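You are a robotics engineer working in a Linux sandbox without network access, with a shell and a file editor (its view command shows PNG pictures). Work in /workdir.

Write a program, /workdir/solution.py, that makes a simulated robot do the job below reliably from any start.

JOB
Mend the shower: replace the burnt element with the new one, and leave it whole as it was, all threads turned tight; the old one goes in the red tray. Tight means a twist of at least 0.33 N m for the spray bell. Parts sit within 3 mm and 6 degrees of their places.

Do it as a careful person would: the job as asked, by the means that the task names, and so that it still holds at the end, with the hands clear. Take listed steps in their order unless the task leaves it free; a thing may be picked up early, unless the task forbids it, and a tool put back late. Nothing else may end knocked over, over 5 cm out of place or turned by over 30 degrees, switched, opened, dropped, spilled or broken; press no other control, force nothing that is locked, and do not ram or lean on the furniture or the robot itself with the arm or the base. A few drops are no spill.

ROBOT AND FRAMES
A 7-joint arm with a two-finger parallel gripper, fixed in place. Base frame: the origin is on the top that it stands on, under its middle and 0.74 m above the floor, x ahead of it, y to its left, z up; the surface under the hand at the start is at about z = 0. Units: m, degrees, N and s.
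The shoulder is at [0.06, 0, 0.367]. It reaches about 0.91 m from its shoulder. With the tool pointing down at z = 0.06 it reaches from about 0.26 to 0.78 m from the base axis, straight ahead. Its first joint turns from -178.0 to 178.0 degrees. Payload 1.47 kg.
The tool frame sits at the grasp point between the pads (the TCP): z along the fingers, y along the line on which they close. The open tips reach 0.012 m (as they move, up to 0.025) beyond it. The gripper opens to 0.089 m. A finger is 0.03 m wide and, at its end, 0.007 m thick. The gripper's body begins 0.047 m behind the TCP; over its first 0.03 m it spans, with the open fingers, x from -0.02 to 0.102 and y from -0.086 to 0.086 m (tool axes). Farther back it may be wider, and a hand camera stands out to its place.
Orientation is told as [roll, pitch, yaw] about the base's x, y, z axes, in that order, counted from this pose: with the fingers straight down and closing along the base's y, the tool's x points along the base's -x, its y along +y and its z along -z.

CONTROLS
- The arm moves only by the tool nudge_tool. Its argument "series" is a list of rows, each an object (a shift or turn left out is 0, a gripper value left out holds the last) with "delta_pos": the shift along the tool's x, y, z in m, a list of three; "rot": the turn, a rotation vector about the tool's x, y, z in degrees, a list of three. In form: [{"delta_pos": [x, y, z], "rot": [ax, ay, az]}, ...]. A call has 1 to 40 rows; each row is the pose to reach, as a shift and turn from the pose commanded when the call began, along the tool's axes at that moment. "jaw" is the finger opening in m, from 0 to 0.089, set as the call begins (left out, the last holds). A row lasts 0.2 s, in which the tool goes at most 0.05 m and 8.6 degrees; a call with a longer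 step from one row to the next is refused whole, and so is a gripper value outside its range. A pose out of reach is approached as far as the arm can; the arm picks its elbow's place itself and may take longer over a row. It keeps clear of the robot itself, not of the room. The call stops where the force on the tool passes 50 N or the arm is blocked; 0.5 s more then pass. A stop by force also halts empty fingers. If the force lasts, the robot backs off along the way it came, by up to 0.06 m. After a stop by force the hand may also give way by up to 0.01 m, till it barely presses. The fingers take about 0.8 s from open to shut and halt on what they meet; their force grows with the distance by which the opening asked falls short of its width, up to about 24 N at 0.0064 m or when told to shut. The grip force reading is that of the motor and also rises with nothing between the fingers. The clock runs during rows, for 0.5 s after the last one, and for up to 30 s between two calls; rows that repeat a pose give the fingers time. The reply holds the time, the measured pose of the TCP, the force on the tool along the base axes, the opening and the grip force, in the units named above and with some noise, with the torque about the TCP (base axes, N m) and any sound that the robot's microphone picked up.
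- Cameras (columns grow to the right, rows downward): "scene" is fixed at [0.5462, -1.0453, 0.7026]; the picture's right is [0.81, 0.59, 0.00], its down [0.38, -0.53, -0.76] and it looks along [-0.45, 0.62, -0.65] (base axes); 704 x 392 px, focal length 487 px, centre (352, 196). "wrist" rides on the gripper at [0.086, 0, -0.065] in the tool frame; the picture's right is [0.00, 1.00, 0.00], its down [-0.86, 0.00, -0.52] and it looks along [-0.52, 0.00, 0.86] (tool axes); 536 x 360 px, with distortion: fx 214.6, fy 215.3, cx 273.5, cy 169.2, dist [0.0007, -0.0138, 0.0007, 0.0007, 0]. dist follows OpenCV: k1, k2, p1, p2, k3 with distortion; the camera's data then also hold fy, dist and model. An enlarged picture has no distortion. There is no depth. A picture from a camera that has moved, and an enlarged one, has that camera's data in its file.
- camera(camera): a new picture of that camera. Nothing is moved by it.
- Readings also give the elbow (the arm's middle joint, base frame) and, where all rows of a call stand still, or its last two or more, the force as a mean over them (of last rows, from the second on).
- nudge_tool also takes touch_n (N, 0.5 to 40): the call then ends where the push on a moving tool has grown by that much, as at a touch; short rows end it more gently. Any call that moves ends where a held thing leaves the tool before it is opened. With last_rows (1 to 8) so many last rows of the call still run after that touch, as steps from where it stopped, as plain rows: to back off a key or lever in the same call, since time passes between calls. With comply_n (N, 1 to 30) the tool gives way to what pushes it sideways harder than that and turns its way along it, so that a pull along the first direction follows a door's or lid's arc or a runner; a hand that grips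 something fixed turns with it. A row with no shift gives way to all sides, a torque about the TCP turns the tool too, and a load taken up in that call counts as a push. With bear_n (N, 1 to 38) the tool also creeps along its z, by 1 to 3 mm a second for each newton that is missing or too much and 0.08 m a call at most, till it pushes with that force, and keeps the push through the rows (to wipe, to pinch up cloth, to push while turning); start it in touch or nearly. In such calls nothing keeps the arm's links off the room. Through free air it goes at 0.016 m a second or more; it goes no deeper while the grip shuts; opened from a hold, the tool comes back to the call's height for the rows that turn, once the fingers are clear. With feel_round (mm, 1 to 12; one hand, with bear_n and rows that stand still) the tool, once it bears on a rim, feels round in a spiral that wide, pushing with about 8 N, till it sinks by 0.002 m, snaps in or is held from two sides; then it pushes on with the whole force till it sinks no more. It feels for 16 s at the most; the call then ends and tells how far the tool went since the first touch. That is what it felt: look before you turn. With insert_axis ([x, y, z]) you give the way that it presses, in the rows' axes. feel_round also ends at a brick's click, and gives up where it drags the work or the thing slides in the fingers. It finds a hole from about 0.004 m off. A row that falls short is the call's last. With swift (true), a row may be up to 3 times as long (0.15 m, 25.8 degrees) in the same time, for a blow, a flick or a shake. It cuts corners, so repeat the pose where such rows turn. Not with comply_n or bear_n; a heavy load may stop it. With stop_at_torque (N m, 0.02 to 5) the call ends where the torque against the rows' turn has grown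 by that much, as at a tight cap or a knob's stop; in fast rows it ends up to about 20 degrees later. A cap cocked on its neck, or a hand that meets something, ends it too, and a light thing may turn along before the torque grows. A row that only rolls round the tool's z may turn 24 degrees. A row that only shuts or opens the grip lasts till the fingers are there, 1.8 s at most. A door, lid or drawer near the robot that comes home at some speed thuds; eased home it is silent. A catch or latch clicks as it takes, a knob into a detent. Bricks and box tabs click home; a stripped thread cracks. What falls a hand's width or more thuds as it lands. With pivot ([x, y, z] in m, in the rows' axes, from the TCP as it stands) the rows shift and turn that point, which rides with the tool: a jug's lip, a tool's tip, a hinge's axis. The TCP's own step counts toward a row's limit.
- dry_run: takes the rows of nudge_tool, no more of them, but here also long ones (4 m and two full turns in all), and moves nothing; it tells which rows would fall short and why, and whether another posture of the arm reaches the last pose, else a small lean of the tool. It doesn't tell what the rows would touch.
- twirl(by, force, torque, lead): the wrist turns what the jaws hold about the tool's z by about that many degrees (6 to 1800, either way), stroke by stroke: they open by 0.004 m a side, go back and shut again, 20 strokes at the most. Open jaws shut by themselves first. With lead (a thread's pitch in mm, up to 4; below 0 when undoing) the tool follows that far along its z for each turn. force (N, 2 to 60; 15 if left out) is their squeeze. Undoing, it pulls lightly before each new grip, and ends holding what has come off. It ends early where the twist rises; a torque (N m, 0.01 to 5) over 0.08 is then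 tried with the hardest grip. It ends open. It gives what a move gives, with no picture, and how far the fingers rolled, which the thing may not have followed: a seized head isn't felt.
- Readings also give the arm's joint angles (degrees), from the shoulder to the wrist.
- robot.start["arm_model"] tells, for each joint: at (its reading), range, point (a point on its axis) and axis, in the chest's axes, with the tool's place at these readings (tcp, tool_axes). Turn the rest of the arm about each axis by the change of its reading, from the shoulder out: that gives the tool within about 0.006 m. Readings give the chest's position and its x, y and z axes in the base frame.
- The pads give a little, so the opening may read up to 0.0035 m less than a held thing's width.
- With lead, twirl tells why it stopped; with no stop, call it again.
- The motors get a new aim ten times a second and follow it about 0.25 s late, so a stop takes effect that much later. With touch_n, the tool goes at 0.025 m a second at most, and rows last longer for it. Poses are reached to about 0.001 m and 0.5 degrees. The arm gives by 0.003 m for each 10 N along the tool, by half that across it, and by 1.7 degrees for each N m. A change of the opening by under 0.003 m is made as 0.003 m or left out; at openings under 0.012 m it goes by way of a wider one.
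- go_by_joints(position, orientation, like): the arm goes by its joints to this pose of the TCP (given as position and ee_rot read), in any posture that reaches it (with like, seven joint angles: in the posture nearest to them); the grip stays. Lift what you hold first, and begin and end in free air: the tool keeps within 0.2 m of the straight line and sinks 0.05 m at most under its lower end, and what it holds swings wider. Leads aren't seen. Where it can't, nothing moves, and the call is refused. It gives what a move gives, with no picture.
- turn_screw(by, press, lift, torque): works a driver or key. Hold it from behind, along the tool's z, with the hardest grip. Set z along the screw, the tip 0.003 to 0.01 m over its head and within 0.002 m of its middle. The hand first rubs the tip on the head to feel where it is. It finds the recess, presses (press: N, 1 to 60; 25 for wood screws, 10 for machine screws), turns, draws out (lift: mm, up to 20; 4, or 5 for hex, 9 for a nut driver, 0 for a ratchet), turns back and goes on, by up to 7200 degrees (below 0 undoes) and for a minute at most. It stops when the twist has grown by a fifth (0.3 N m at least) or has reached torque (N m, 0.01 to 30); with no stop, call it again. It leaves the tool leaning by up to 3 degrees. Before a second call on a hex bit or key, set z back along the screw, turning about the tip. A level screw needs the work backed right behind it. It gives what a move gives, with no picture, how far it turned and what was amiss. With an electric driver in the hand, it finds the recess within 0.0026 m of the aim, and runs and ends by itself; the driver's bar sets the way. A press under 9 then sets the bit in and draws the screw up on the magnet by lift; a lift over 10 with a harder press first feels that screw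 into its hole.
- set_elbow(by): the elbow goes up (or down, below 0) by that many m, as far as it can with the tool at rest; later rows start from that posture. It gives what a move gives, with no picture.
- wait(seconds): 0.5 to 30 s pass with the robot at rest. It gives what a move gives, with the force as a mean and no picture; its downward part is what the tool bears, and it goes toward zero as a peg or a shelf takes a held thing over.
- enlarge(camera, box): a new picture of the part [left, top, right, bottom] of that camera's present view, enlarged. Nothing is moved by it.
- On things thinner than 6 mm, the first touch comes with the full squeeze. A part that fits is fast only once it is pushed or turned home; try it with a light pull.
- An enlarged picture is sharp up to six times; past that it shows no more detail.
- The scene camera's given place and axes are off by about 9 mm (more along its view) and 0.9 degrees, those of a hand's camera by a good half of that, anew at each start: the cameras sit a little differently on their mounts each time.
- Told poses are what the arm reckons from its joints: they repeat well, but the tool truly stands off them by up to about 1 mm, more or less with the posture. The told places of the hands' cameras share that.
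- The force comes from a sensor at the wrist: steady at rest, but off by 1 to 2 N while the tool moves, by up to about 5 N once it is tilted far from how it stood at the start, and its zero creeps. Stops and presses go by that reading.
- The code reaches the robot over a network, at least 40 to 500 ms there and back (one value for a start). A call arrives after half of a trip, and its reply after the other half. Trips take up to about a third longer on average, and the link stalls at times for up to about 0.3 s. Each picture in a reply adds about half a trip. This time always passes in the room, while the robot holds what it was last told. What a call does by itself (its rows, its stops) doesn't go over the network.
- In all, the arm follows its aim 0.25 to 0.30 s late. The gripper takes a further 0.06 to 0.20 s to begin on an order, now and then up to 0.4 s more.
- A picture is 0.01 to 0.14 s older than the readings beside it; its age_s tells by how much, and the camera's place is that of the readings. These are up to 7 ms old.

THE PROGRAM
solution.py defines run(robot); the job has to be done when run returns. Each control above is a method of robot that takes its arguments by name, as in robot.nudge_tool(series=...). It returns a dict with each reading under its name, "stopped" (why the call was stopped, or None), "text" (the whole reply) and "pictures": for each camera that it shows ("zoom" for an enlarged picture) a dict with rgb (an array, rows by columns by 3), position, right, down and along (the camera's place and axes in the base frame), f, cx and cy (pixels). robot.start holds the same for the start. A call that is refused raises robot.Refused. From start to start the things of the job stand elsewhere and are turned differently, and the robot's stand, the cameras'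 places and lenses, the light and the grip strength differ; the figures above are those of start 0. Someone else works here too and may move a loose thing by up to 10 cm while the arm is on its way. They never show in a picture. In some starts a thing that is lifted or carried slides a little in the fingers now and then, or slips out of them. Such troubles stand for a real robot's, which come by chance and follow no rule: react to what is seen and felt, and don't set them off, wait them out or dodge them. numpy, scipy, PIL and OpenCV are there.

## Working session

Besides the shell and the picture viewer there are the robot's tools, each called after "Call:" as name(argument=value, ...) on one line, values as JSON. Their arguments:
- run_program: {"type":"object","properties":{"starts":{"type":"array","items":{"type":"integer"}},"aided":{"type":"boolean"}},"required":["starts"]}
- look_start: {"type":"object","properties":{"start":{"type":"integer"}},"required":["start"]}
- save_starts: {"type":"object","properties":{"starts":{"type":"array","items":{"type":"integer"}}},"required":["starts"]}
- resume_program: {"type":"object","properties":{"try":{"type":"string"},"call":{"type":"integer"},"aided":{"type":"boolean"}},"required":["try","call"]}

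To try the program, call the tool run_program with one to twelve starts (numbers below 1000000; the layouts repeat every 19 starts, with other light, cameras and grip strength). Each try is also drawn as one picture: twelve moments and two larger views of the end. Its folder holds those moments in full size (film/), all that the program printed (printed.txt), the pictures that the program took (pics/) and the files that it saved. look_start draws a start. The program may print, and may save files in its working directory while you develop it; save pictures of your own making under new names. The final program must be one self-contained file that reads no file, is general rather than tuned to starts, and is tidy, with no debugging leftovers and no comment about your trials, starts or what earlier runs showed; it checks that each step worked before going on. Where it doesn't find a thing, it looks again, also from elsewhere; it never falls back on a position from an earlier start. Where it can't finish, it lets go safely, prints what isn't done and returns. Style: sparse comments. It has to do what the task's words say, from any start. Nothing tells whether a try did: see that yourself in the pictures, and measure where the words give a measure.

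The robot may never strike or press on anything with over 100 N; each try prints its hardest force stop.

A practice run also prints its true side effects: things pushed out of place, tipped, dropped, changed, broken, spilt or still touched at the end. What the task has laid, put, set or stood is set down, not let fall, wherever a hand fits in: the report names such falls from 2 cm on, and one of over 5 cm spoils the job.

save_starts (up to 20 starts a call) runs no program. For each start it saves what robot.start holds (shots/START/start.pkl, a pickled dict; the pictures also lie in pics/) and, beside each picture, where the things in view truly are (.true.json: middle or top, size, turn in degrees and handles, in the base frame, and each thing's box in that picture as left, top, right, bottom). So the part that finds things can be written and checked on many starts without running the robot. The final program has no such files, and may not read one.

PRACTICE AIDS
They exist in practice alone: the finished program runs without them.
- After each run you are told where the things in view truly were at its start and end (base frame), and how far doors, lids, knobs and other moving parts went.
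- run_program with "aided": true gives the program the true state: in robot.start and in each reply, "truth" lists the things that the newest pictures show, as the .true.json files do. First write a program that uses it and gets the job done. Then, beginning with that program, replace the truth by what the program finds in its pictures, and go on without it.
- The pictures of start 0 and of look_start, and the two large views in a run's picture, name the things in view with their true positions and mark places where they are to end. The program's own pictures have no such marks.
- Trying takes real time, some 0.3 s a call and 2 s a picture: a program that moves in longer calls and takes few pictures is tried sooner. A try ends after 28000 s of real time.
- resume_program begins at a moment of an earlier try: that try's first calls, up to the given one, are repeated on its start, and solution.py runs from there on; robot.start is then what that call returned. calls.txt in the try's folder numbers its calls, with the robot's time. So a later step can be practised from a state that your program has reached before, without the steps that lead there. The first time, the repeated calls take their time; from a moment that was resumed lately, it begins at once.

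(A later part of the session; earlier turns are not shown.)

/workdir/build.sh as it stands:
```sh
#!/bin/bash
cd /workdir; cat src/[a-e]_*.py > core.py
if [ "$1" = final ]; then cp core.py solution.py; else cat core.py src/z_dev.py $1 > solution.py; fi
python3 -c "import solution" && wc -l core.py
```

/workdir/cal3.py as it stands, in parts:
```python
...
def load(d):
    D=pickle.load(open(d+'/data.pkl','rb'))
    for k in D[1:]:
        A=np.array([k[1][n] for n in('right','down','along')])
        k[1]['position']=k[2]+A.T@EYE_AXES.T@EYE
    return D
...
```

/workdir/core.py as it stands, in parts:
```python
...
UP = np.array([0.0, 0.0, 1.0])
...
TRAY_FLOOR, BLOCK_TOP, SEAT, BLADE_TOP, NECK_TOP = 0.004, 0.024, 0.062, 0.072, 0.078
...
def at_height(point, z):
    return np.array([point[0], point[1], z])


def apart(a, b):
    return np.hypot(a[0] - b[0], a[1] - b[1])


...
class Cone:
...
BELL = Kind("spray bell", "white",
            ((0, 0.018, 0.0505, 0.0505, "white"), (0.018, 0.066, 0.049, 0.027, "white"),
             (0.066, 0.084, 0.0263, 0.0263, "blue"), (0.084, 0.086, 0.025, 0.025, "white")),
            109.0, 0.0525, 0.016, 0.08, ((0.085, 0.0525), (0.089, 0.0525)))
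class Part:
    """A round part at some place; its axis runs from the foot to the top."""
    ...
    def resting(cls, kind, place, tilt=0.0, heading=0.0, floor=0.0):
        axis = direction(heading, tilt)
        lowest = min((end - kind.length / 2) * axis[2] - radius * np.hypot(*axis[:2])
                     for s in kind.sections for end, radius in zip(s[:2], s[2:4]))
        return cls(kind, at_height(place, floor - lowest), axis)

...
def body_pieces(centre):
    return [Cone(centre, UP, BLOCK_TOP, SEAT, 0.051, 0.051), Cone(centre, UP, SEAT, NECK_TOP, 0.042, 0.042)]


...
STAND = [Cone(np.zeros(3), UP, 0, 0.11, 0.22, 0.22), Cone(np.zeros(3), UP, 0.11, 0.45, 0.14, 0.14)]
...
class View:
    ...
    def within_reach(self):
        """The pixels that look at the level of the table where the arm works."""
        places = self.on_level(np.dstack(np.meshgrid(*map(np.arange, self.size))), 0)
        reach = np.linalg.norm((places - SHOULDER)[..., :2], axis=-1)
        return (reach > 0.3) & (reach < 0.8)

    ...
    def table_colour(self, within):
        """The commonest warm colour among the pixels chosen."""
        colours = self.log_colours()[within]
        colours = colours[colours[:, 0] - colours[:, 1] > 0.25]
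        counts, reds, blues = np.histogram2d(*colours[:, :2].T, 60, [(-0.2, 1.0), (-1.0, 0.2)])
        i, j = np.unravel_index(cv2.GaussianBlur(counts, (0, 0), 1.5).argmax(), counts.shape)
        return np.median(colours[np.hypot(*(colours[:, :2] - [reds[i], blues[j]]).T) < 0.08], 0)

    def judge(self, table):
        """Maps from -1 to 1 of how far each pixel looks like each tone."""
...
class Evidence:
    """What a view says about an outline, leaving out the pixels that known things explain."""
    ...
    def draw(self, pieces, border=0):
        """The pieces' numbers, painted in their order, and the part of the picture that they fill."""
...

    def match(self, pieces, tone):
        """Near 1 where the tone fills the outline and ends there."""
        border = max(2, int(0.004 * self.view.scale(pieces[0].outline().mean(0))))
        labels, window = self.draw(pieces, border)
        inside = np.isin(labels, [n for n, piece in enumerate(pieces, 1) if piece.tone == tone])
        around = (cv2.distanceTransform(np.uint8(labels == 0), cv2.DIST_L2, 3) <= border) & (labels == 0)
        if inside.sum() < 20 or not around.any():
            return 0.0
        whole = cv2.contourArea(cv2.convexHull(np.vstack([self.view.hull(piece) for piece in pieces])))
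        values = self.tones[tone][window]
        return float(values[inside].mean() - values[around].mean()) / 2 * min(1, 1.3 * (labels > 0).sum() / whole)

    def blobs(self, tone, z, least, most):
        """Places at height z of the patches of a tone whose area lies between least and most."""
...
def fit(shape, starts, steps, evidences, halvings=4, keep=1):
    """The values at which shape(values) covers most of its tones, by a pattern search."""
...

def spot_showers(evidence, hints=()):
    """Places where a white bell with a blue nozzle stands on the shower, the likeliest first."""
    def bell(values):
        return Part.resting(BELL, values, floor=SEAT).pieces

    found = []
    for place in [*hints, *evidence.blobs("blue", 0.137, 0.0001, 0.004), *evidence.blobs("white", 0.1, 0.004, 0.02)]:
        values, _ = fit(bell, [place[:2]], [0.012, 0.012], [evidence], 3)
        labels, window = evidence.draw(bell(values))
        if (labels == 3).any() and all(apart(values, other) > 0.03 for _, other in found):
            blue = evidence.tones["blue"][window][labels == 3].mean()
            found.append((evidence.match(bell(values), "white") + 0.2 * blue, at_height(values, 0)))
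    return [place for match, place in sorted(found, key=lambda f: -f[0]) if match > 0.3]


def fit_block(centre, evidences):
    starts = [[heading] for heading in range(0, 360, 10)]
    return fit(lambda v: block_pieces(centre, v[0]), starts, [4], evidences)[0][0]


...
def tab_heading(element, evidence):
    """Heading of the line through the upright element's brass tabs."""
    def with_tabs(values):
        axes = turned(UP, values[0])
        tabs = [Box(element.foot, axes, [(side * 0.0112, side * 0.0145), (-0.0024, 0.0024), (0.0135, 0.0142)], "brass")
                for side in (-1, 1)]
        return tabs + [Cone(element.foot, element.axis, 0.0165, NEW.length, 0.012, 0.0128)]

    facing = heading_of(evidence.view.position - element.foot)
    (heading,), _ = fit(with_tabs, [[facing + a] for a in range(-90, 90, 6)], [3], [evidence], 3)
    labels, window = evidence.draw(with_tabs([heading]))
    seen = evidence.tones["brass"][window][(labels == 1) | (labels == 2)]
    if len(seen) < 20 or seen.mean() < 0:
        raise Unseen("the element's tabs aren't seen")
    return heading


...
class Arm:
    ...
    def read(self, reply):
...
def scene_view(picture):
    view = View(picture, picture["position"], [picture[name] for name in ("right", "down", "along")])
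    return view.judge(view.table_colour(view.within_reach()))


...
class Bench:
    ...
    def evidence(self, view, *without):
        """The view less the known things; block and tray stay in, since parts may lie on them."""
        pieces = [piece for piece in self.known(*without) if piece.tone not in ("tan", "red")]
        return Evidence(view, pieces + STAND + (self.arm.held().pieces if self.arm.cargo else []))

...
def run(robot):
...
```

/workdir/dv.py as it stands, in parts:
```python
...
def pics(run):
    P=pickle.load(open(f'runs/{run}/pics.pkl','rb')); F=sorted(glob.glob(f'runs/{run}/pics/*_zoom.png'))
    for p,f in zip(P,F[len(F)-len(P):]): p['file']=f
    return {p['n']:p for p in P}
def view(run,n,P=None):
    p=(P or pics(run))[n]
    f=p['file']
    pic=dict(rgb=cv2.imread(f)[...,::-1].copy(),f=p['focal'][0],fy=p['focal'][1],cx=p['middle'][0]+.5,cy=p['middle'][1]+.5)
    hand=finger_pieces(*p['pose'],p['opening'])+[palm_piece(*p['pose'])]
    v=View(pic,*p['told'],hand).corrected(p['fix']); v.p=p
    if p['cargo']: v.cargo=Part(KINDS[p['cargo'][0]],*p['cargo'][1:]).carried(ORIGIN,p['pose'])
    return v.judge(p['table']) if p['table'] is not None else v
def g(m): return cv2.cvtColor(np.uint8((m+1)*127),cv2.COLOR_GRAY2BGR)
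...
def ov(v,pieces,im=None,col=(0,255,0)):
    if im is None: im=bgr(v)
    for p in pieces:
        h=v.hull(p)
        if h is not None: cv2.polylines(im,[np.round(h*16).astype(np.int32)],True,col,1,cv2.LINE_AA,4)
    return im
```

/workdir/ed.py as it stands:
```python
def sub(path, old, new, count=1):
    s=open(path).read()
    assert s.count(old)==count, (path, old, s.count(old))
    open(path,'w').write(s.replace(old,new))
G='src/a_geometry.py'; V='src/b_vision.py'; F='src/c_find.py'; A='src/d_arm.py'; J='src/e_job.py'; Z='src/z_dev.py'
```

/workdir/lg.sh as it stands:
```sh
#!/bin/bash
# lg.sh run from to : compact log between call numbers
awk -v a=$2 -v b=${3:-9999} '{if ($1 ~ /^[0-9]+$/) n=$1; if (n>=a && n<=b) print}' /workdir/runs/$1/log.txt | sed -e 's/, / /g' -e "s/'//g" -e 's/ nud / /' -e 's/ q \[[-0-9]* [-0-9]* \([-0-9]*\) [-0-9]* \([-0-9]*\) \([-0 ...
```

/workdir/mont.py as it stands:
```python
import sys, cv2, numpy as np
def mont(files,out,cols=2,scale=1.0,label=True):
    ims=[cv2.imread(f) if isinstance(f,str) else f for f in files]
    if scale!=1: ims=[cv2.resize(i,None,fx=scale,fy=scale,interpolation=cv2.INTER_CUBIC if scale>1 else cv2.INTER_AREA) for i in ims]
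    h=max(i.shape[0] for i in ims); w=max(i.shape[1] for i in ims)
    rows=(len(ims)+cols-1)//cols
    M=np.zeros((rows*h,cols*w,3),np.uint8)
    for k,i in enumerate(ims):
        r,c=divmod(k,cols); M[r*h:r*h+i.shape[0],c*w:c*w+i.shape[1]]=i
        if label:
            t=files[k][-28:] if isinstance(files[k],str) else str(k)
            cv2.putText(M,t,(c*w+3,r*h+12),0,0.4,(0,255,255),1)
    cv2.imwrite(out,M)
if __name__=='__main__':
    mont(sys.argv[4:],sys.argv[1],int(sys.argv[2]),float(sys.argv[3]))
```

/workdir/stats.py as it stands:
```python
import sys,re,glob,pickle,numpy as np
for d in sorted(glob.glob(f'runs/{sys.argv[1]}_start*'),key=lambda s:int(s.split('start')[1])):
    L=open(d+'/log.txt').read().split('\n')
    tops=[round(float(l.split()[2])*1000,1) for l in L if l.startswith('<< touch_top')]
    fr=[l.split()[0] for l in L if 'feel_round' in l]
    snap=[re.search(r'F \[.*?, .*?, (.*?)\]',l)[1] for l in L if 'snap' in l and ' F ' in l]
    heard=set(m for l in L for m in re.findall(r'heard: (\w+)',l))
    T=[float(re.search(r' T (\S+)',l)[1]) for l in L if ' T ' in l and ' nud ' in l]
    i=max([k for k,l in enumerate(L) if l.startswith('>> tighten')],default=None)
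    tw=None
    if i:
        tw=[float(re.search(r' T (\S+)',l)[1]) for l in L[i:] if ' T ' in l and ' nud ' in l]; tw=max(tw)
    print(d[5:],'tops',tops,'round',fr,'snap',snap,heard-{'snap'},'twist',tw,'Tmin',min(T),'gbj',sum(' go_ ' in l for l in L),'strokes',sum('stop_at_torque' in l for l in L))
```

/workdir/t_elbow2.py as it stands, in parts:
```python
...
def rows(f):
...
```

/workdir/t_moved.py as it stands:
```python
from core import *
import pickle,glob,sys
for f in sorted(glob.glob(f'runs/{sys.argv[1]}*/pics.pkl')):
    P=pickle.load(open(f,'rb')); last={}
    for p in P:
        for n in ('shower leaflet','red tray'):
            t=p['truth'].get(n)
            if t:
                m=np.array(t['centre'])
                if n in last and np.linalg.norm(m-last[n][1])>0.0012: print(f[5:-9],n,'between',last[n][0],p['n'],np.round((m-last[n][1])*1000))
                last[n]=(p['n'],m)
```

```bash
cd /workdir; python3 stats.py 022; grep -c leant runs/022*/log.txt | tr '\n' ' '; python3 t_moved.py 022; grep -c " set " runs/022*/log.txt | tr '\n' ' '; ./lg.sh 022_start66 0 32
```

```text
022_start10 tops [-0.1, -0.5, -0.1, 1.2, 0.1, -0.3, 9.2, 0.1] round [] snap ['17.41'] {'thud', 'pop'} twist 0.48 Tmin -0.2 gbj 0 strokes 4
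022_start12 tops [0.4, -0.3, 0.4, 1.5, 0.4, 0.1, 9.4, 0.6] round [] snap ['15.2'] {'thud', 'pop'} twist 0.47 Tmin -0.25 gbj 0 strokes 4
022_start21 tops [0.7, 0.0, 0.3, 1.4, 0.4, 0.1, 9.4, 0.7] round ['152'] snap ['20.11'] {'pop'} twist 0.46 Tmin -0.19 gbj 0 strokes 4
022_start24 tops [0.5, 0.0, 0.4, 1.5, 0.1, -0.2, 9.3, 0.6] round [] snap ['17.95'] {'pop'} twist 0.5 Tmin -0.22 gbj 0 strokes 4
022_start64 tops [0.6, 0.2, 0.6, 1.6, 0.4, 0.3, 9.5, 0.5] round [] snap ['16.66'] {'pop'} twist 0.5 Tmin -0.13 gbj 0 strokes 4
022_start65 tops [0.3, -0.1, 0.1, 1.4, -0.1, -0.2, 9.4, 0.3] round [] snap ['18.31'] {'pop'} twist 0.47 Tmin -0.22 gbj 0 strokes 4
022_start66 tops [0.7, 0.1, 0.5, 1.6, 0.2, 0.1, 9.6, 0.7] round [] snap ['17.88'] {'pop'} twist 0.49 Tmin -0.13 gbj 0 strokes 4
022_start68 tops [0.5, -0.1, 0.3, 1.3, 0.4, 0.0, 9.5, 0.5] round [] snap ['16.31'] {'pop'} twist 0.5 Tmin -0.16 gbj 0 strokes 4
022_start70 tops [0.3, -0.1, 0.2, 1.3, 0.2, -0.1, 9.3, 0.2] round [] snap ['17.51'] {'pop'} twist 0.51 Tmin -0.23 gbj 0 strokes 4
022_start71 tops [0.5, -0.2, -0.1, 1.2, 0.0, -0.1, 9.2, 0.5] round [] snap ['18.89'] {'pop'} twist 0.48 Tmin -0.25 gbj 0 strokes 4
022_start72 tops [0.2, -0.1, 0.3, 1.3, 0.3, -0.1, 9.4, 0.6] round [] snap ['15.13'] {'pop'} twist 0.5 Tmin -0.14 gbj 0 strokes 4
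022_start73 tops [0.1, -0.7, -0.3, 0.9, -0.3, -0.4, 9.0, -0.1] round [] snap ['17.11'] {'pop'} twist 0.48 Tmin -0.2 gbj 0 strokes 4
runs/022_start10/log.txt:0 runs/022_start12/log.txt:0 runs/022_start21/log.txt:0 runs/022_start24/log.txt:0 runs/022_start64/log.txt:0 runs/022_start65/log.txt:0 runs/022_start66/log.txt:0 runs/022_start68/log.txt:0 runs/022_start70/log.txt:0 runs/022_start71/log.txt:0 runs/022_start72/log.txt:0 runs/022_start73/log.txt:0 runs/022_start10/log.txt:2 runs/022_start12/log.txt:1 runs/022_start21/log.txt:1 runs/022_start24/log.txt:1 runs/022_start64/log.txt:1 runs/022_start65/log.txt:1 runs/022_start66/log.txt:0 runs/022_start68/log.txt:2 runs/022_start70/log.txt:2 runs/022_start71/log.txt:0 runs/022_start72/log.txt:1 runs/022_start73/log.txt:0 >> survey
<< spot_showers ([ 0.3005 -0.392   0.    ])
>> sight_shower [ 0.3005 -0.392   0.    ]
1 3.2 10  [0.3013 -0.3918 0.3301] [0.0 0.1 40.3] F [0.0 0.1 0.0] T 0.01 o 0.0887 q 23,0,63,80 
2 enlarge {camera: wrist box: [0 0 536 360]}
<< spot_showers ()
>> face_view 0.3300 .
3 5.3 6  [0.3005 -0.3917 0.33] [0.0 0.1 1.6] F [0.0 0.1 -0.5] T 0.0 o 0.0887 q 22,0,63,119 
4 enlarge {camera: wrist box: [223 90 323 157]}
<< face_view .
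5 enlarge {camera: wrist box: [0 0 536 360]}
>> face_view 0.3300 .
6 9.6 17  [0.3002 -0.3919 0.3295] [0.0 0.0 121.7] F [0.0 0.2 -0.5] T 0.0 o 0.0887 q 15,0,63,0 
7 enlarge {camera: wrist box: [223 89 323 157]}
8 11.4 5  [0.3002 -0.3919 0.33] [0.0 0.0 151.4] F [0.1 -0.2 -0.4] T 0.0 o 0.0887 q 14,0,63,-30 
9 enlarge {camera: wrist box: [223 89 323 156]}
<< face_view .
10 enlarge {camera: wrist box: [0 0 536 360]}
>> face_view 0.3300 .
11 14.8 13  [0.3004 -0.3919 0.3297] [0.1 0.0 -118.4] F [0.0 -0.1 -0.2] T 0.0 o 0.0887 q 9,0,63,-120 
12 enlarge {camera: wrist box: [223 90 323 157]}
<< face_view .
13 enlarge {camera: wrist box: [0 0 536 360]}
## SETBACK in calibrate the views of the bell dont agree 
14 19.1 17  [0.3476 -0.4687 0.3804] [0.0 0.0 121.6] F [-0.1 0.1 -0.3] T 0.0 o 0.0887 q 8,-2,75,1 
15 enlarge {camera: wrist box: [0 0 536 360]}
<< spot_showers ()
16 22.2 11  [0.5646 -0.2187 0.3803] [0.0 0.3 156.6] F [-0.1 0.0 -0.1] T 0.0 o 0.0887 q 26,-6,75,4 
17 enlarge {camera: wrist box: [0 0 536 360]}
<< spot_showers ([ 0.2833 -0.4245  0.    ])
>> sight_shower [ 0.2833 -0.4245  0.    ]
18 25.5 12  [0.283 -0.4247 0.3295] [-0.2 -0.1 117.6] F [-0.1 -0.2 -0.6] T 0.0 o 0.0887 q 3,0,63,0 
19 enlarge {camera: wrist box: [0 0 536 360]}
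<< spot_showers ()
>> face_view 0.3300 .
20 29.8 17  [0.283 -0.4243 0.3302] [-0.1 -0.1 -2.3] F [-0.2 -0.1 -0.4] T 0.0 o 0.0887 q -1,0,63,120 
21 enlarge {camera: wrist box: [223 90 323 157]}
<< face_view .
22 enlarge {camera: wrist box: [0 0 536 360]}
>> face_view 0.3300 .
23 34.0 17  [0.2831 -0.4243 0.3296] [-0.1 -0.1 117.8] F [0.0 -0.1 -0.3] T 0.0 o 0.0887 q -2,0,63,0 
24 enlarge {camera: wrist box: [223 89 323 156]}
<< face_view .
25 enlarge {camera: wrist box: [0 0 536 360]}
>> face_view 0.3300 .
26 38.1 16  [0.2831 -0.4241 0.3297] [0.0 0.0 -122.2] F [-0.2 -0.2 -0.5] T 0.01 o 0.0887 q -3,0,63,-120 
27 enlarge {camera: wrist box: [223 90 323 157]}
<< face_view .
28 enlarge {camera: wrist box: [0 0 536 360]}
<< calibrate ([ 0.0013  0.0012  0.0148  0.0003 -0.0001 -0.    ],[ 0.2902 -0.417   0.148 ])
>> face_view 0.1850 .
29 40.2 6  [0.2903 -0.4168 0.1848] [0.0 0.0 -121.4] F [-0.2 0.1 -0.5] T -0.01 o 0.0887 q -3,1,40,-120 
30 enlarge {camera: wrist box: [161 132 380 279]}
<< face_view .
>> face_view 0.1850 .
31 44.3 17  [0.2902 -0.4171 0.1848] [-0.1 0.0 118.9] F [0.1 -0.1 -0.4] T -0.01 o 0.0887 q -15,5,41,-4 
32 enlarge {camera: wrist box: [161 132 380 279]}
<< face_view .
>> face_view 0.1850 .
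```

View /workdir/runs/022_start70/film.png

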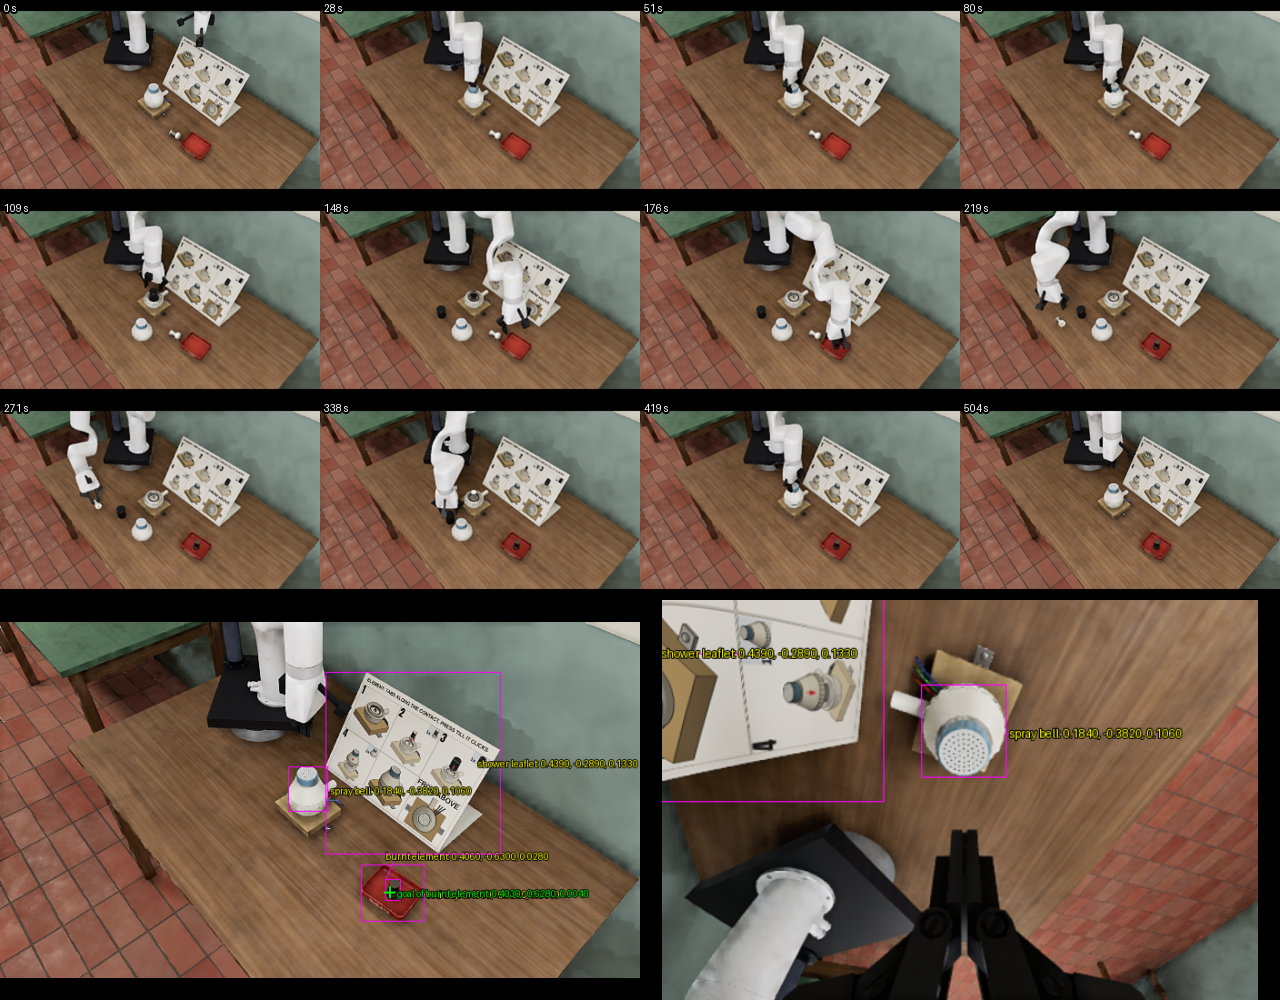

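```bash
cd /workdir && grep -c "spot_showers ()" runs/02[012]*/log.txt | grep -v ":0"; cat > t_a.py <<'EOF'
from dv import *
P=pics('022_start66'); rows=[]
for n in (2,15,17,19):
    v=view('022_start66',n,P); tb=v.table_colour(v.within_reach()); v.judge(tb); print(n,tb)
    e=Evidence(v,STAND)
    def bell(values): return Part.resting(BELL, values, floor=SEAT).pieces
    values,_=fit(bell,[[0.29,-0.417]],[0.012,0.012],[e],3); labels,window=e.draw(bell(values))
    print(values,e.match(bell(values),'white'),e.tones['blue'][window][labels==3].mean())
    rows.append(np.hstack([cv2.resize(x,(500,335)) for x in (ov(v,bell(values)),g(e.tones['white']),g(e.tones['blue']))]))
cv2.imwrite('v/a.png',np.vstack(rows))
EOF
python3 t_a.py
```

```text
runs/020_start41/log.txt:1
runs/020_start44/log.txt:2
runs/020_start45/log.txt:1
runs/020_start47/log.txt:2
runs/020_start48/log.txt:1
runs/020_start49/log.txt:1
runs/020_start50/log.txt:2
runs/021_start52/log.txt:1
runs/021_start55/log.txt:1
runs/022_start10/log.txt:1
runs/022_start66/log.txt:3
runs/022_start71/log.txt:1
2 [ 0.2281 -0.2908  4.3124]
[ 0.284 -0.423] 0.11373880505561829 0.13967608
15 [ 0.2177 -0.2709  4.4224]
[ 0.293 -0.42 ] 0.08147776126861572 0.6263114
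17 [ 0.2073 -0.2559  4.4794]
[ 0.284 -0.426] 0.15114951133728027 0.83905345
19 [ 0.2187 -0.2702  4.4065]
[ 0.293 -0.42 ] 0.13852694630622864 0.42804748
```

View /workdir/v/a.png

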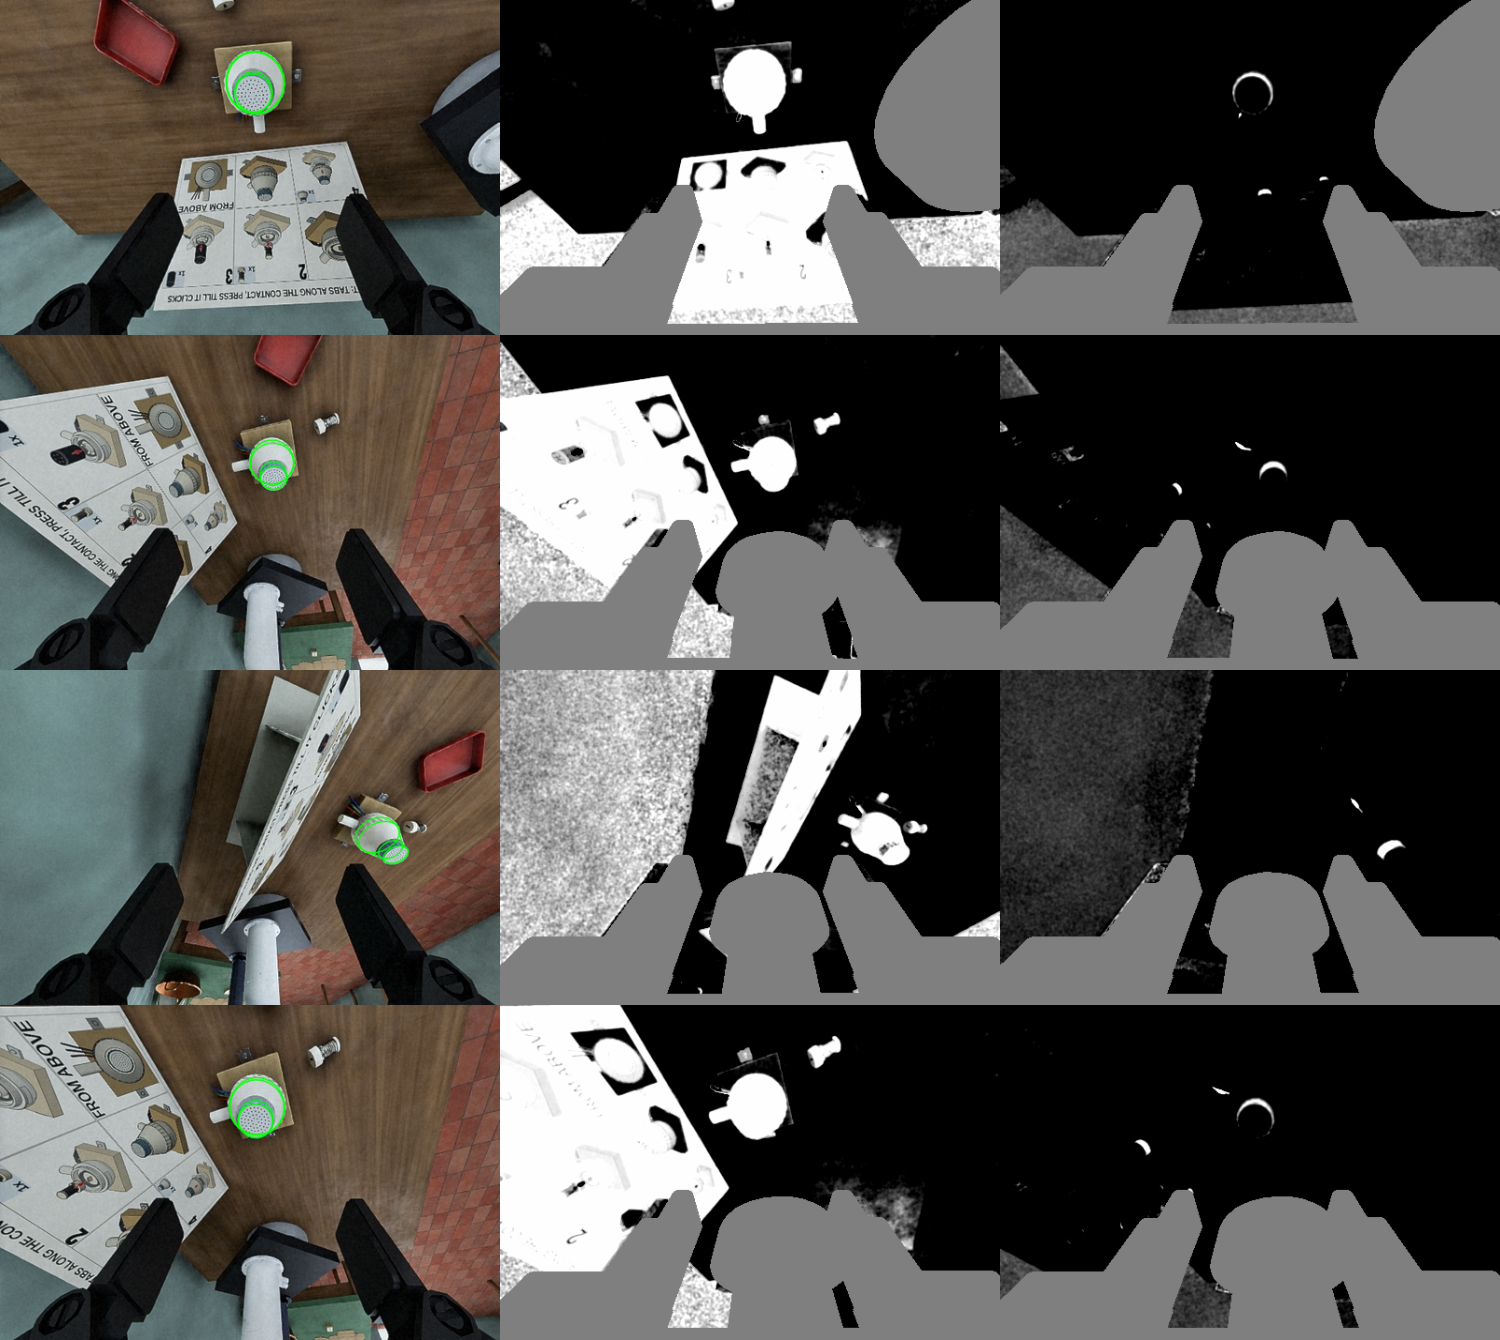

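```bash
cd /workdir && cat > t_sh.py <<'EOF'
from t_lf import *
def spot2(evidence, hints=(), body=True):
    def shower(values):
        b=[Cone(at_height(values,0), UP, BLOCK_TOP, SEAT, 0.051, 0.051,'white')] if body else []
        return b+Part.resting(BELL, values, floor=SEAT).pieces
    found = []
    for place in [*hints, *evidence.blobs("blue", 0.137, 0.0001, 0.004), *evidence.blobs("white", 0.1, 0.004, 0.03)]:
        values, _ = fit(shower, [place[:2]], [0.012, 0.012], [evidence], 3)
        labels, window = evidence.draw(shower(values))
        k=3+body
        if (labels == k).any() and all(apart(values, other[2]) > 0.03 for other in found):
            blue = evidence.tones["blue"][window][labels == k].mean()
            found.append((evidence.match(shower(values), "white"), blue, at_height(values, 0)))
    return found
def two(run):
    P=pics(run); T={}
    for n in sorted(P,reverse=True): T.update(P[n]['truth'])
    c=np.array(T['spray bell']['centre'])
    js=json.load(open(f'runs/{run}/pics/000_scene.json')); 
    js['rgb']=cv2.imread(f'runs/{run}/pics/000_scene.png')[...,::-1].copy()
    vs=[scene_view(js)]
    n=min(P); v=view(run,n,P); vs.append(v.judge(v.table_colour(v.within_reach())))
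    s=run
    for v in vs:
      for body in (0,1):
        f=spot2(Evidence(v,STAND),body=body)
        good=[x for x in f if apart(x[2],c)<0.06]; bad=[x for x in f if apart(x[2],c)>=0.06]
        gd=max(good,key=lambda x:x[0]+.2*x[1],default=None); bd=max(bad,key=lambda x:x[0]+.2*x[1],default=None)
        s+=' | '+('%.2f %5.2f %2.0f'%(gd[0],gd[1],apart(gd[2],c)*1000) if gd else '     ---     ')+' / '+('%5.2f'%(bd[0]+.2*bd[1]) if bd else '  -  ')
    return s
from multiprocessing import Pool
runs=[d[5:] for d in sorted(sum([glob.glob('runs/'+a) for a in sys.argv[1:]],[]))]
for r in Pool(2).map(two,runs): print(r)
EOF
python3 t_sh.py '020*' '021*' '022*'
```

```text
020_start40 | 0.46  0.54  8 /  0.26 | 0.76  0.53  5 /  0.01 | 0.36 -0.11  3 / -0.12 | 0.54 -0.07  6 / -0.02
020_start41 | 0.15  0.65 20 / -0.07 | 0.48  0.09 35 /  0.00 | 0.54  0.05  3 / -0.10 | 0.72  0.08  1 /  0.17
020_start42 | 0.29  0.86  8 / -0.14 | 0.73  0.71 15 / -0.12 | 0.51 -0.14  5 /   -   | 0.68 -0.14  5 /   -  
020_start43 | 0.36  0.57 23 / -0.05 | 0.74  0.64 16 / -0.15 | 0.54 -0.02  5 /  0.17 | 0.76 -0.02  5 /  0.15
020_start44 | 0.06  0.81  7 / -0.03 | 0.60  0.81 14 / -0.01 | 0.10  0.91  5 /   -   | 0.39  0.59 15 / -0.15
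020_start45 | 0.19  0.82 14 /  0.02 | 0.67  0.68 21 /  0.01 | 0.16  0.44  8 / -0.14 | 0.30  0.44  8 / -0.11
020_start46 | 0.46  0.61 13 /  0.05 | 0.73  0.56 11 /  0.04 | 0.43 -0.61  6 /   -   | 0.54 -0.61  6 /   -  
020_start47 | 0.09  0.92 20 /  0.08 | 0.54  0.57 33 /  0.08 | 0.26  0.71  2 / -0.08 | 0.54  0.71  2 / -0.13
020_start48 | 0.07  0.86  2 / -0.04 | 0.55  0.73 17 /  0.00 | 0.41  0.66 14 / -0.06 | 0.66  0.64 15 / -0.02
020_start49 | 0.12  0.49  3 / -0.23 | 0.39  0.24 23 / -0.05 | 0.47  0.47  4 /   -   | 0.74  0.49  4 /   -  
020_start50 | 0.15  0.46 25 / -0.01 | 0.36  0.05 43 / -0.06 | 0.24  0.67  9 / -0.07 | 0.48  0.60 16 / -0.05
020_start51 | 0.35  0.60 29 / -0.15 | 0.65  0.54 23 / -0.11 | 0.52 -0.86  8 /   -   | 0.61 -0.86  8 /   -  
021_start52 | 0.18  0.89  2 / -0.14 | 0.49  0.25 14 / -0.15 | 0.35 -0.72  4 /   -   | 0.50 -0.64  4 /   -  
021_start53 | 0.44  0.70  5 / -0.13 | 0.72  0.53  8 / -0.14 | 0.53 -0.30  4 /  0.04 | 0.54 -0.18  5 /  0.05
021_start54 | 0.21  0.88 12 /  0.08 | 0.68  0.51 18 /  0.00 | 0.67 -0.67  2 /   -   | 0.73 -0.61  5 /   -  
021_start55 | 0.11  0.13 28 /  0.17 | 0.38  0.00 49 / -0.00 | 0.35  0.33  6 /   -   | 0.60  0.38 12 /   -  
021_start56 | 0.21  0.77 37 / -0.17 | 0.70  0.68 44 / -0.15 | 0.34  0.53  9 /   -   | 0.55  0.53  9 /   -  
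021_start57 | 0.41  0.52 28 / -0.09 | 0.70  0.66 24 / -0.17 | 0.34 -0.14 10 / -0.07 | 0.55  0.17 10 /  0.02
021_start58 | 0.35  0.79 17 / -0.09 | 0.71  0.55 17 /  0.05 | 0.53  0.12  7 / -0.01 | 0.72  0.12  7 / -0.02
021_start59 | 0.48  0.63  6 / -0.04 | 0.72  0.56  7 /  0.04 | 0.69 -0.88  1 /   -   | 0.71 -0.89  4 /   -  
021_start60 | 0.36  0.65 43 /   -   | 0.64  0.20 31 / -0.20 | 0.52  0.20  8 / -0.13 | 0.77  0.20  8 / -0.10
021_start61 | 0.17  0.86 17 /  0.17 | 0.35  0.60 40 /  0.14 | 0.28  0.29  2 / -0.14 | 0.36  0.29  2 / -0.12
021_start62 | 0.20  0.83 21 / -0.13 | 0.64  0.59 27 / -0.12 | 0.71 -0.74 10 /   -   | 0.73 -0.76 12 /   -  
021_start63 | 0.38  0.62 10 / -0.15 | 0.74  0.47 12 / -0.17 | 0.55 -0.23  2 /   -   | 0.65 -0.07  3 /   -  
022_start10 | 0.17  0.89  4 /  0.24 | 0.61  0.48 11 /  0.17 | 0.22  0.44  7 /  0.10 | 0.35  0.52  9 /  0.16
022_start12 | 0.19  0.76 13 /  0.06 | 0.42  0.36 31 / -0.00 | 0.34 -0.14  3 / -0.06 | 0.53 -0.14  3 / -0.02
022_start21 | 0.24  0.38 10 / -0.13 | 0.74  0.39  7 / -0.13 | 0.36 -0.20  6 / -0.14 | 0.57 -0.20  6 / -0.06
022_start24 | 0.13  0.87 21 /  0.05 | 0.60  0.56 33 /  0.06 | 0.55 -0.23  7 /   -   | 0.77 -0.23  7 /   -  
022_start64 | 0.23  0.82 31 / -0.33 | 0.67  0.77 39 / -0.07 | 0.40 -0.19  3 / -0.13 | 0.59 -0.05  0 / -0.17
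022_start65 | 0.38  0.70  9 / -0.14 | 0.70  0.45 16 /  0.01 | 0.58 -0.52  6 /  0.12 | 0.62 -0.31  8 / -0.08
022_start66 | 0.21  0.89 27 /  0.05 | 0.53  0.56 39 /  0.08 | 0.07  0.30  8 /  0.02 | 0.07  0.30  8 /  0.01
022_start68 | 0.26  0.76 14 / -0.12 | 0.66  0.58 17 / -0.10 | 0.56 -0.57  6 /   -   | 0.58 -0.24  7 /   -  
022_start70 | 0.30  0.71  7 /  0.05 | 0.72  0.51  9 / -0.03 | 0.47 -0.30  8 /  0.01 | 0.66 -0.30  8 /  0.02
022_start71 | 0.25  0.67 25 / -0.16 | 0.60  0.38 38 / -0.12 | 0.42 -0.99  9 /   -   | 0.57 -0.97  6 /   -  
022_start72 | 0.36  0.60 23 / -0.10 | 0.70  0.46 27 / -0.09 |      ---      / -0.08 |      ---      /  0.12
022_start73 | 0.31  0.87 22 /  0.20 | 0.69  0.88 20 /  0.27 | 0.57  0.25  2 /   -   | 0.73  0.25  2 /   -  
```

```bash
cd /workdir && ./lg.sh 022_start72 0 14; ./lg.sh 022_start21 148 158
```

```text
>> survey
<< spot_showers ([ 0.2161 -0.3941  0.    ])
>> sight_shower [ 0.2161 -0.3941  0.    ]
1 2.8 10  [0.2168 -0.3938 0.3302] [0.2 0.0 40.3] F [0.0 -0.2 0.2] T -0.01 o 0.0889 q 22,3,63,68 
2 enlarge {camera: wrist box: [0 0 536 360]}
<< spot_showers ([ 0.2221 -0.4151  0.    ])
>> face_view 0.3300 .
3 5.3 8  [0.2225 -0.4157 0.3304] [-0.1 -0.3 -8.6] F [0.0 -0.1 0.0] T -0.01 o 0.0889 q 23,2,62,118 
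4 enlarge {camera: wrist box: [224 88 324 155]}
<< face_view .
5 enlarge {camera: wrist box: [0 0 536 360]}
>> face_view 0.3300 .
6 9.8 17  [0.2226 -0.4156 0.33] [-0.1 -0.2 111.5] F [-0.2 -0.2 0.1] T -0.01 o 0.0889 q 13,1,63,-1 
7 enlarge {camera: wrist box: [224 90 323 157]}
<< face_view .
8 enlarge {camera: wrist box: [0 0 536 360]}
>> face_view 0.3300 .
9 14.3 17  [0.2218 -0.4159 0.3296] [0.0 -0.2 -128.9] F [-0.2 -0.2 0.1] T 0.0 o 0.0889 q 5,0,62,-120 
10 enlarge {camera: wrist box: [223 88 323 156]}
<< face_view .
11 enlarge {camera: wrist box: [0 0 536 360]}
<< calibrate ([ 0.0005 -0.0024 -0.0064 -0.0003 -0.0001 -0.    ],[ 0.2191 -0.4175  0.148 ])
>> face_view 0.1850 .
12 16.6 6  [0.2193 -0.4174 0.1851] [-0.1 -0.2 -129.0] F [-0.2 -0.1 0.2] T -0.01 o 0.0889 q 10,-2,39,-118 
13 enlarge {camera: wrist box: [180 143 365 267]}
<< face_view .
>> face_view 0.1850 .
14 20.9 17  [0.219 -0.4178 0.1849] [-0.1 -0.2 110.9] F [0.1 0.2 0.1] T 0.0 o 0.0889 q -3,0,39,0 
148 enlarge {camera: wrist box: [139 133 420 322]}
<< fit_slide <new element [ 219.  -346.6  127.8] t0 h0>
<< tab_heading -46.3549
149 282.4 2  [0.2187 -0.3467 0.1536] [0.0 0.0 136.3] F [0.1 0.0 0.0] T -0.01 o 0.0243 q -9,0,30,-22 
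>> lower 0.0675
150 284.5 7 {touch_n: 4} [0.2192 -0.3466 0.134] [0.0 0.1 136.3] F [0.0 -0.1 -0.5] T 0.0 o 0.0243 q -9,2,26,-23 
151 286.6 10 {touch_n: 4} [0.2186 -0.3465 0.12] [0.1 0.0 136.3] F [-0.4 0.0 0.5] T 0.01 o 0.0243 q -9,3,23,-24 S 7: touch; the commanded pose now lies on the rows line as far along as the to
152 294.0 3 {bear_n: 8 feel_round: 4} [0.2182 -0.3468 0.1115] [-0.6 1.4 136.8] F [-0.89 1.44 6.8] T 0.0 o 0.0243 q -7,6,20,-28 S 3: it sank and bears again or is held from two sides the tool
>> let_go 0.0300
153 295.3 1 {jaw: 0.0423} [0.2182 -0.3468 0.1114] [-0.6 1.4 136.8] F [-0.14 0.11 0.43] T 0.01 o 0.0419 q -7,6,20,-28 
154 296.7 4  [0.218 -0.3465 0.1412] [-0.6 1.4 136.8] F [0.1 0.1 0.1] T -0.01 o 0.0419 q -9,4,26,-26 
>> press_home
>> touch_top new element
155 298.0 3  [0.219 -0.3472 0.1514] [0.1 0.0 136.8] F [-0.1 0.3 0.2] T 0.0 o 0.0419 q -9,0,29,-22 
156 299.5 1 {jaw: 0.0} [0.219 -0.3472 0.1513] [0.1 0.0 136.8] F [-0.09 0.26 0.17] T -0.01 o 0.0 q -9,0,29,-22 
157 301.7 8 {touch_n: 3.0} [0.2195 -0.3474 0.1358] [0.1 0.0 136.8] F [-0.2 0.2 0.6] T 0.0 o 0.0 q -9,1,26,-23 S 8: touch; the commanded pose now lies on the rows line as far along as the too
<< touch_top 0.0014
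158 303.0 3  [0.2196 -0.3476 0.1357] [0.1 -0.1 136.8] F [-0.92 1.27 4.96] T 0.0 o 0.0 q -9,1,26,-23 
```

```bash
cd /workdir && python3 - <<'EOF'
from ed import *
s=open(F).read()
a=s.index('def spot_showers('); b=s.index('def fit_block(')
s=s[:a]+'''def spot_showers(evidence, hints=()):
    """Places where a white bell with a blue nozzle stands on the shower's body, the likeliest first."""
    def shower(values):
        return body_pieces(at_height(values, 0))[:1] + Part.resting(BELL, values, floor=SEAT).pieces

    patches = evidence.blobs("blue", 0.137, 0.0001, 0.004) + evidence.blobs("white", 0.1, 0.004, 0.03)
    found = []
    for place in [*hints, *patches]:
        values, _ = fit(shower, [place[:2]], [0.012, 0.012], [evidence], 3)
        blue = evidence.mean(shower(values), "blue")
        if all(apart(values, other) > 0.03 for _, other in found):
            found.append((evidence.match(shower(values), "white") + 0.2 * blue, at_height(values, 0)))
    return [place for match, place in sorted(found, key=lambda f: -f[0]) if match > 0.1]


'''+s[b:]
open(F,'w').write(s)
sub(G,'''    return [Cone(centre, UP, BLOCK_TOP, SEAT, 0.051, 0.051), Cone(centre, UP, SEAT, NECK_TOP, 0.042, 0.042)]''',
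'''    return [Cone(centre, UP, BLOCK_TOP, SEAT, 0.051, 0.051, "white"),
            Cone(centre, UP, SEAT, NECK_TOP, 0.042, 0.042)]''')
sub(V,'''    def match(self, pieces, tone):''','''    def mean(self, pieces, tone):
        """How far the pieces of a tone look like it, from -1 to 1; -1 if next to nothing of them is in view."""
        labels, window = self.draw(pieces)
        inside = np.isin(labels, [n for n, piece in enumerate(pieces, 1) if piece.tone == tone])
        return float(self.tones[tone][window][inside].mean()) if inside.sum() >= 20 else -1.0

    def match(self, pieces, tone):''')
sub(F,'''    labels, window = evidence.draw(with_tabs([heading]))
    seen = evidence.tones["brass"][window][(labels == 1) | (labels == 2)]
    if len(seen) < 20 or seen.mean() < 0:
''','''    if evidence.mean(with_tabs([heading]), "brass") < 0:
''')
EOF
./build.sh; cat > t_sh2.py <<'EOF'
from t_lf import *
def two(run):
    P=pics(run); T={}
    for n in sorted(P,reverse=True): T.update(P[n]['truth'])
    c=np.array(T['spray bell']['centre'])
    js=json.load(open(f'runs/{run}/pics/000_scene.json')); 
    js['rgb']=cv2.imread(f'runs/{run}/pics/000_scene.png')[...,::-1].copy()
    f=spot_showers(Evidence(scene_view(js),STAND))
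    n=min(P); v=view(run,n,P); v.judge(v.table_colour(v.within_reach()))
    g=spot_showers(Evidence(v,STAND),f[:1])
    return run[4:]+' %s %s'%([int(apart(x,c)*1000) for x in f],[int(apart(x,c)*1000) for x in g])
from multiprocessing import Pool
runs=[d[5:] for d in sorted(sum([glob.glob('runs/'+a) for a in sys.argv[1:]],[]))]
print('; '.join(Pool(2).map(two,runs)))
EOF
python3 t_sh2.py '015*' '020*' '021*' '022*'
```

```text
1517 core.py
start1 [16, 630] [7, 716, 601]; start10 [11, 709, 1125] [5, 397]; start12 [31] [3]; start13 [14] [5]; start14 [16] [4]; start15 [45] [2]; start16 [14] [2]; start17 [2] [4, 752]; start18 [16] [5]; start2 [25] [8]; start3 [11] [1]; start5 [6, 675] [1]; start40 [4] [4]; start41 [35] [0, 1176]; start42 [15] [3]; start43 [16, 1278] [4, 749]; start44 [13] [14]; start45 [20] [8]; start46 [11] [5]; start47 [32] [4]; start48 [16] [14]; start49 [23] [3]; start50 [42] [16]; start51 [23] [7]; start52 [14] [2]; start53 [7] [4]; start54 [18] [5]; start55 [48] [9]; start56 [43] [10]; start57 [24] [10]; start58 [17] [7]; start59 [6] [3]; start60 [31] [6]; start61 [40, 693, 765] [3]; start62 [27] [9]; start63 [12] [0]; start10 [11, 709, 1125] [5, 407, 638]; start12 [31] [3]; start21 [7] [5]; start24 [32] [8]; start64 [38] [2]; start65 [15] [7]; start66 [39] [6]; start68 [16] [5]; start70 [9] [6]; start71 [37] [7]; start72 [26] [6, 819]; start73 [19, 672] [0]
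```

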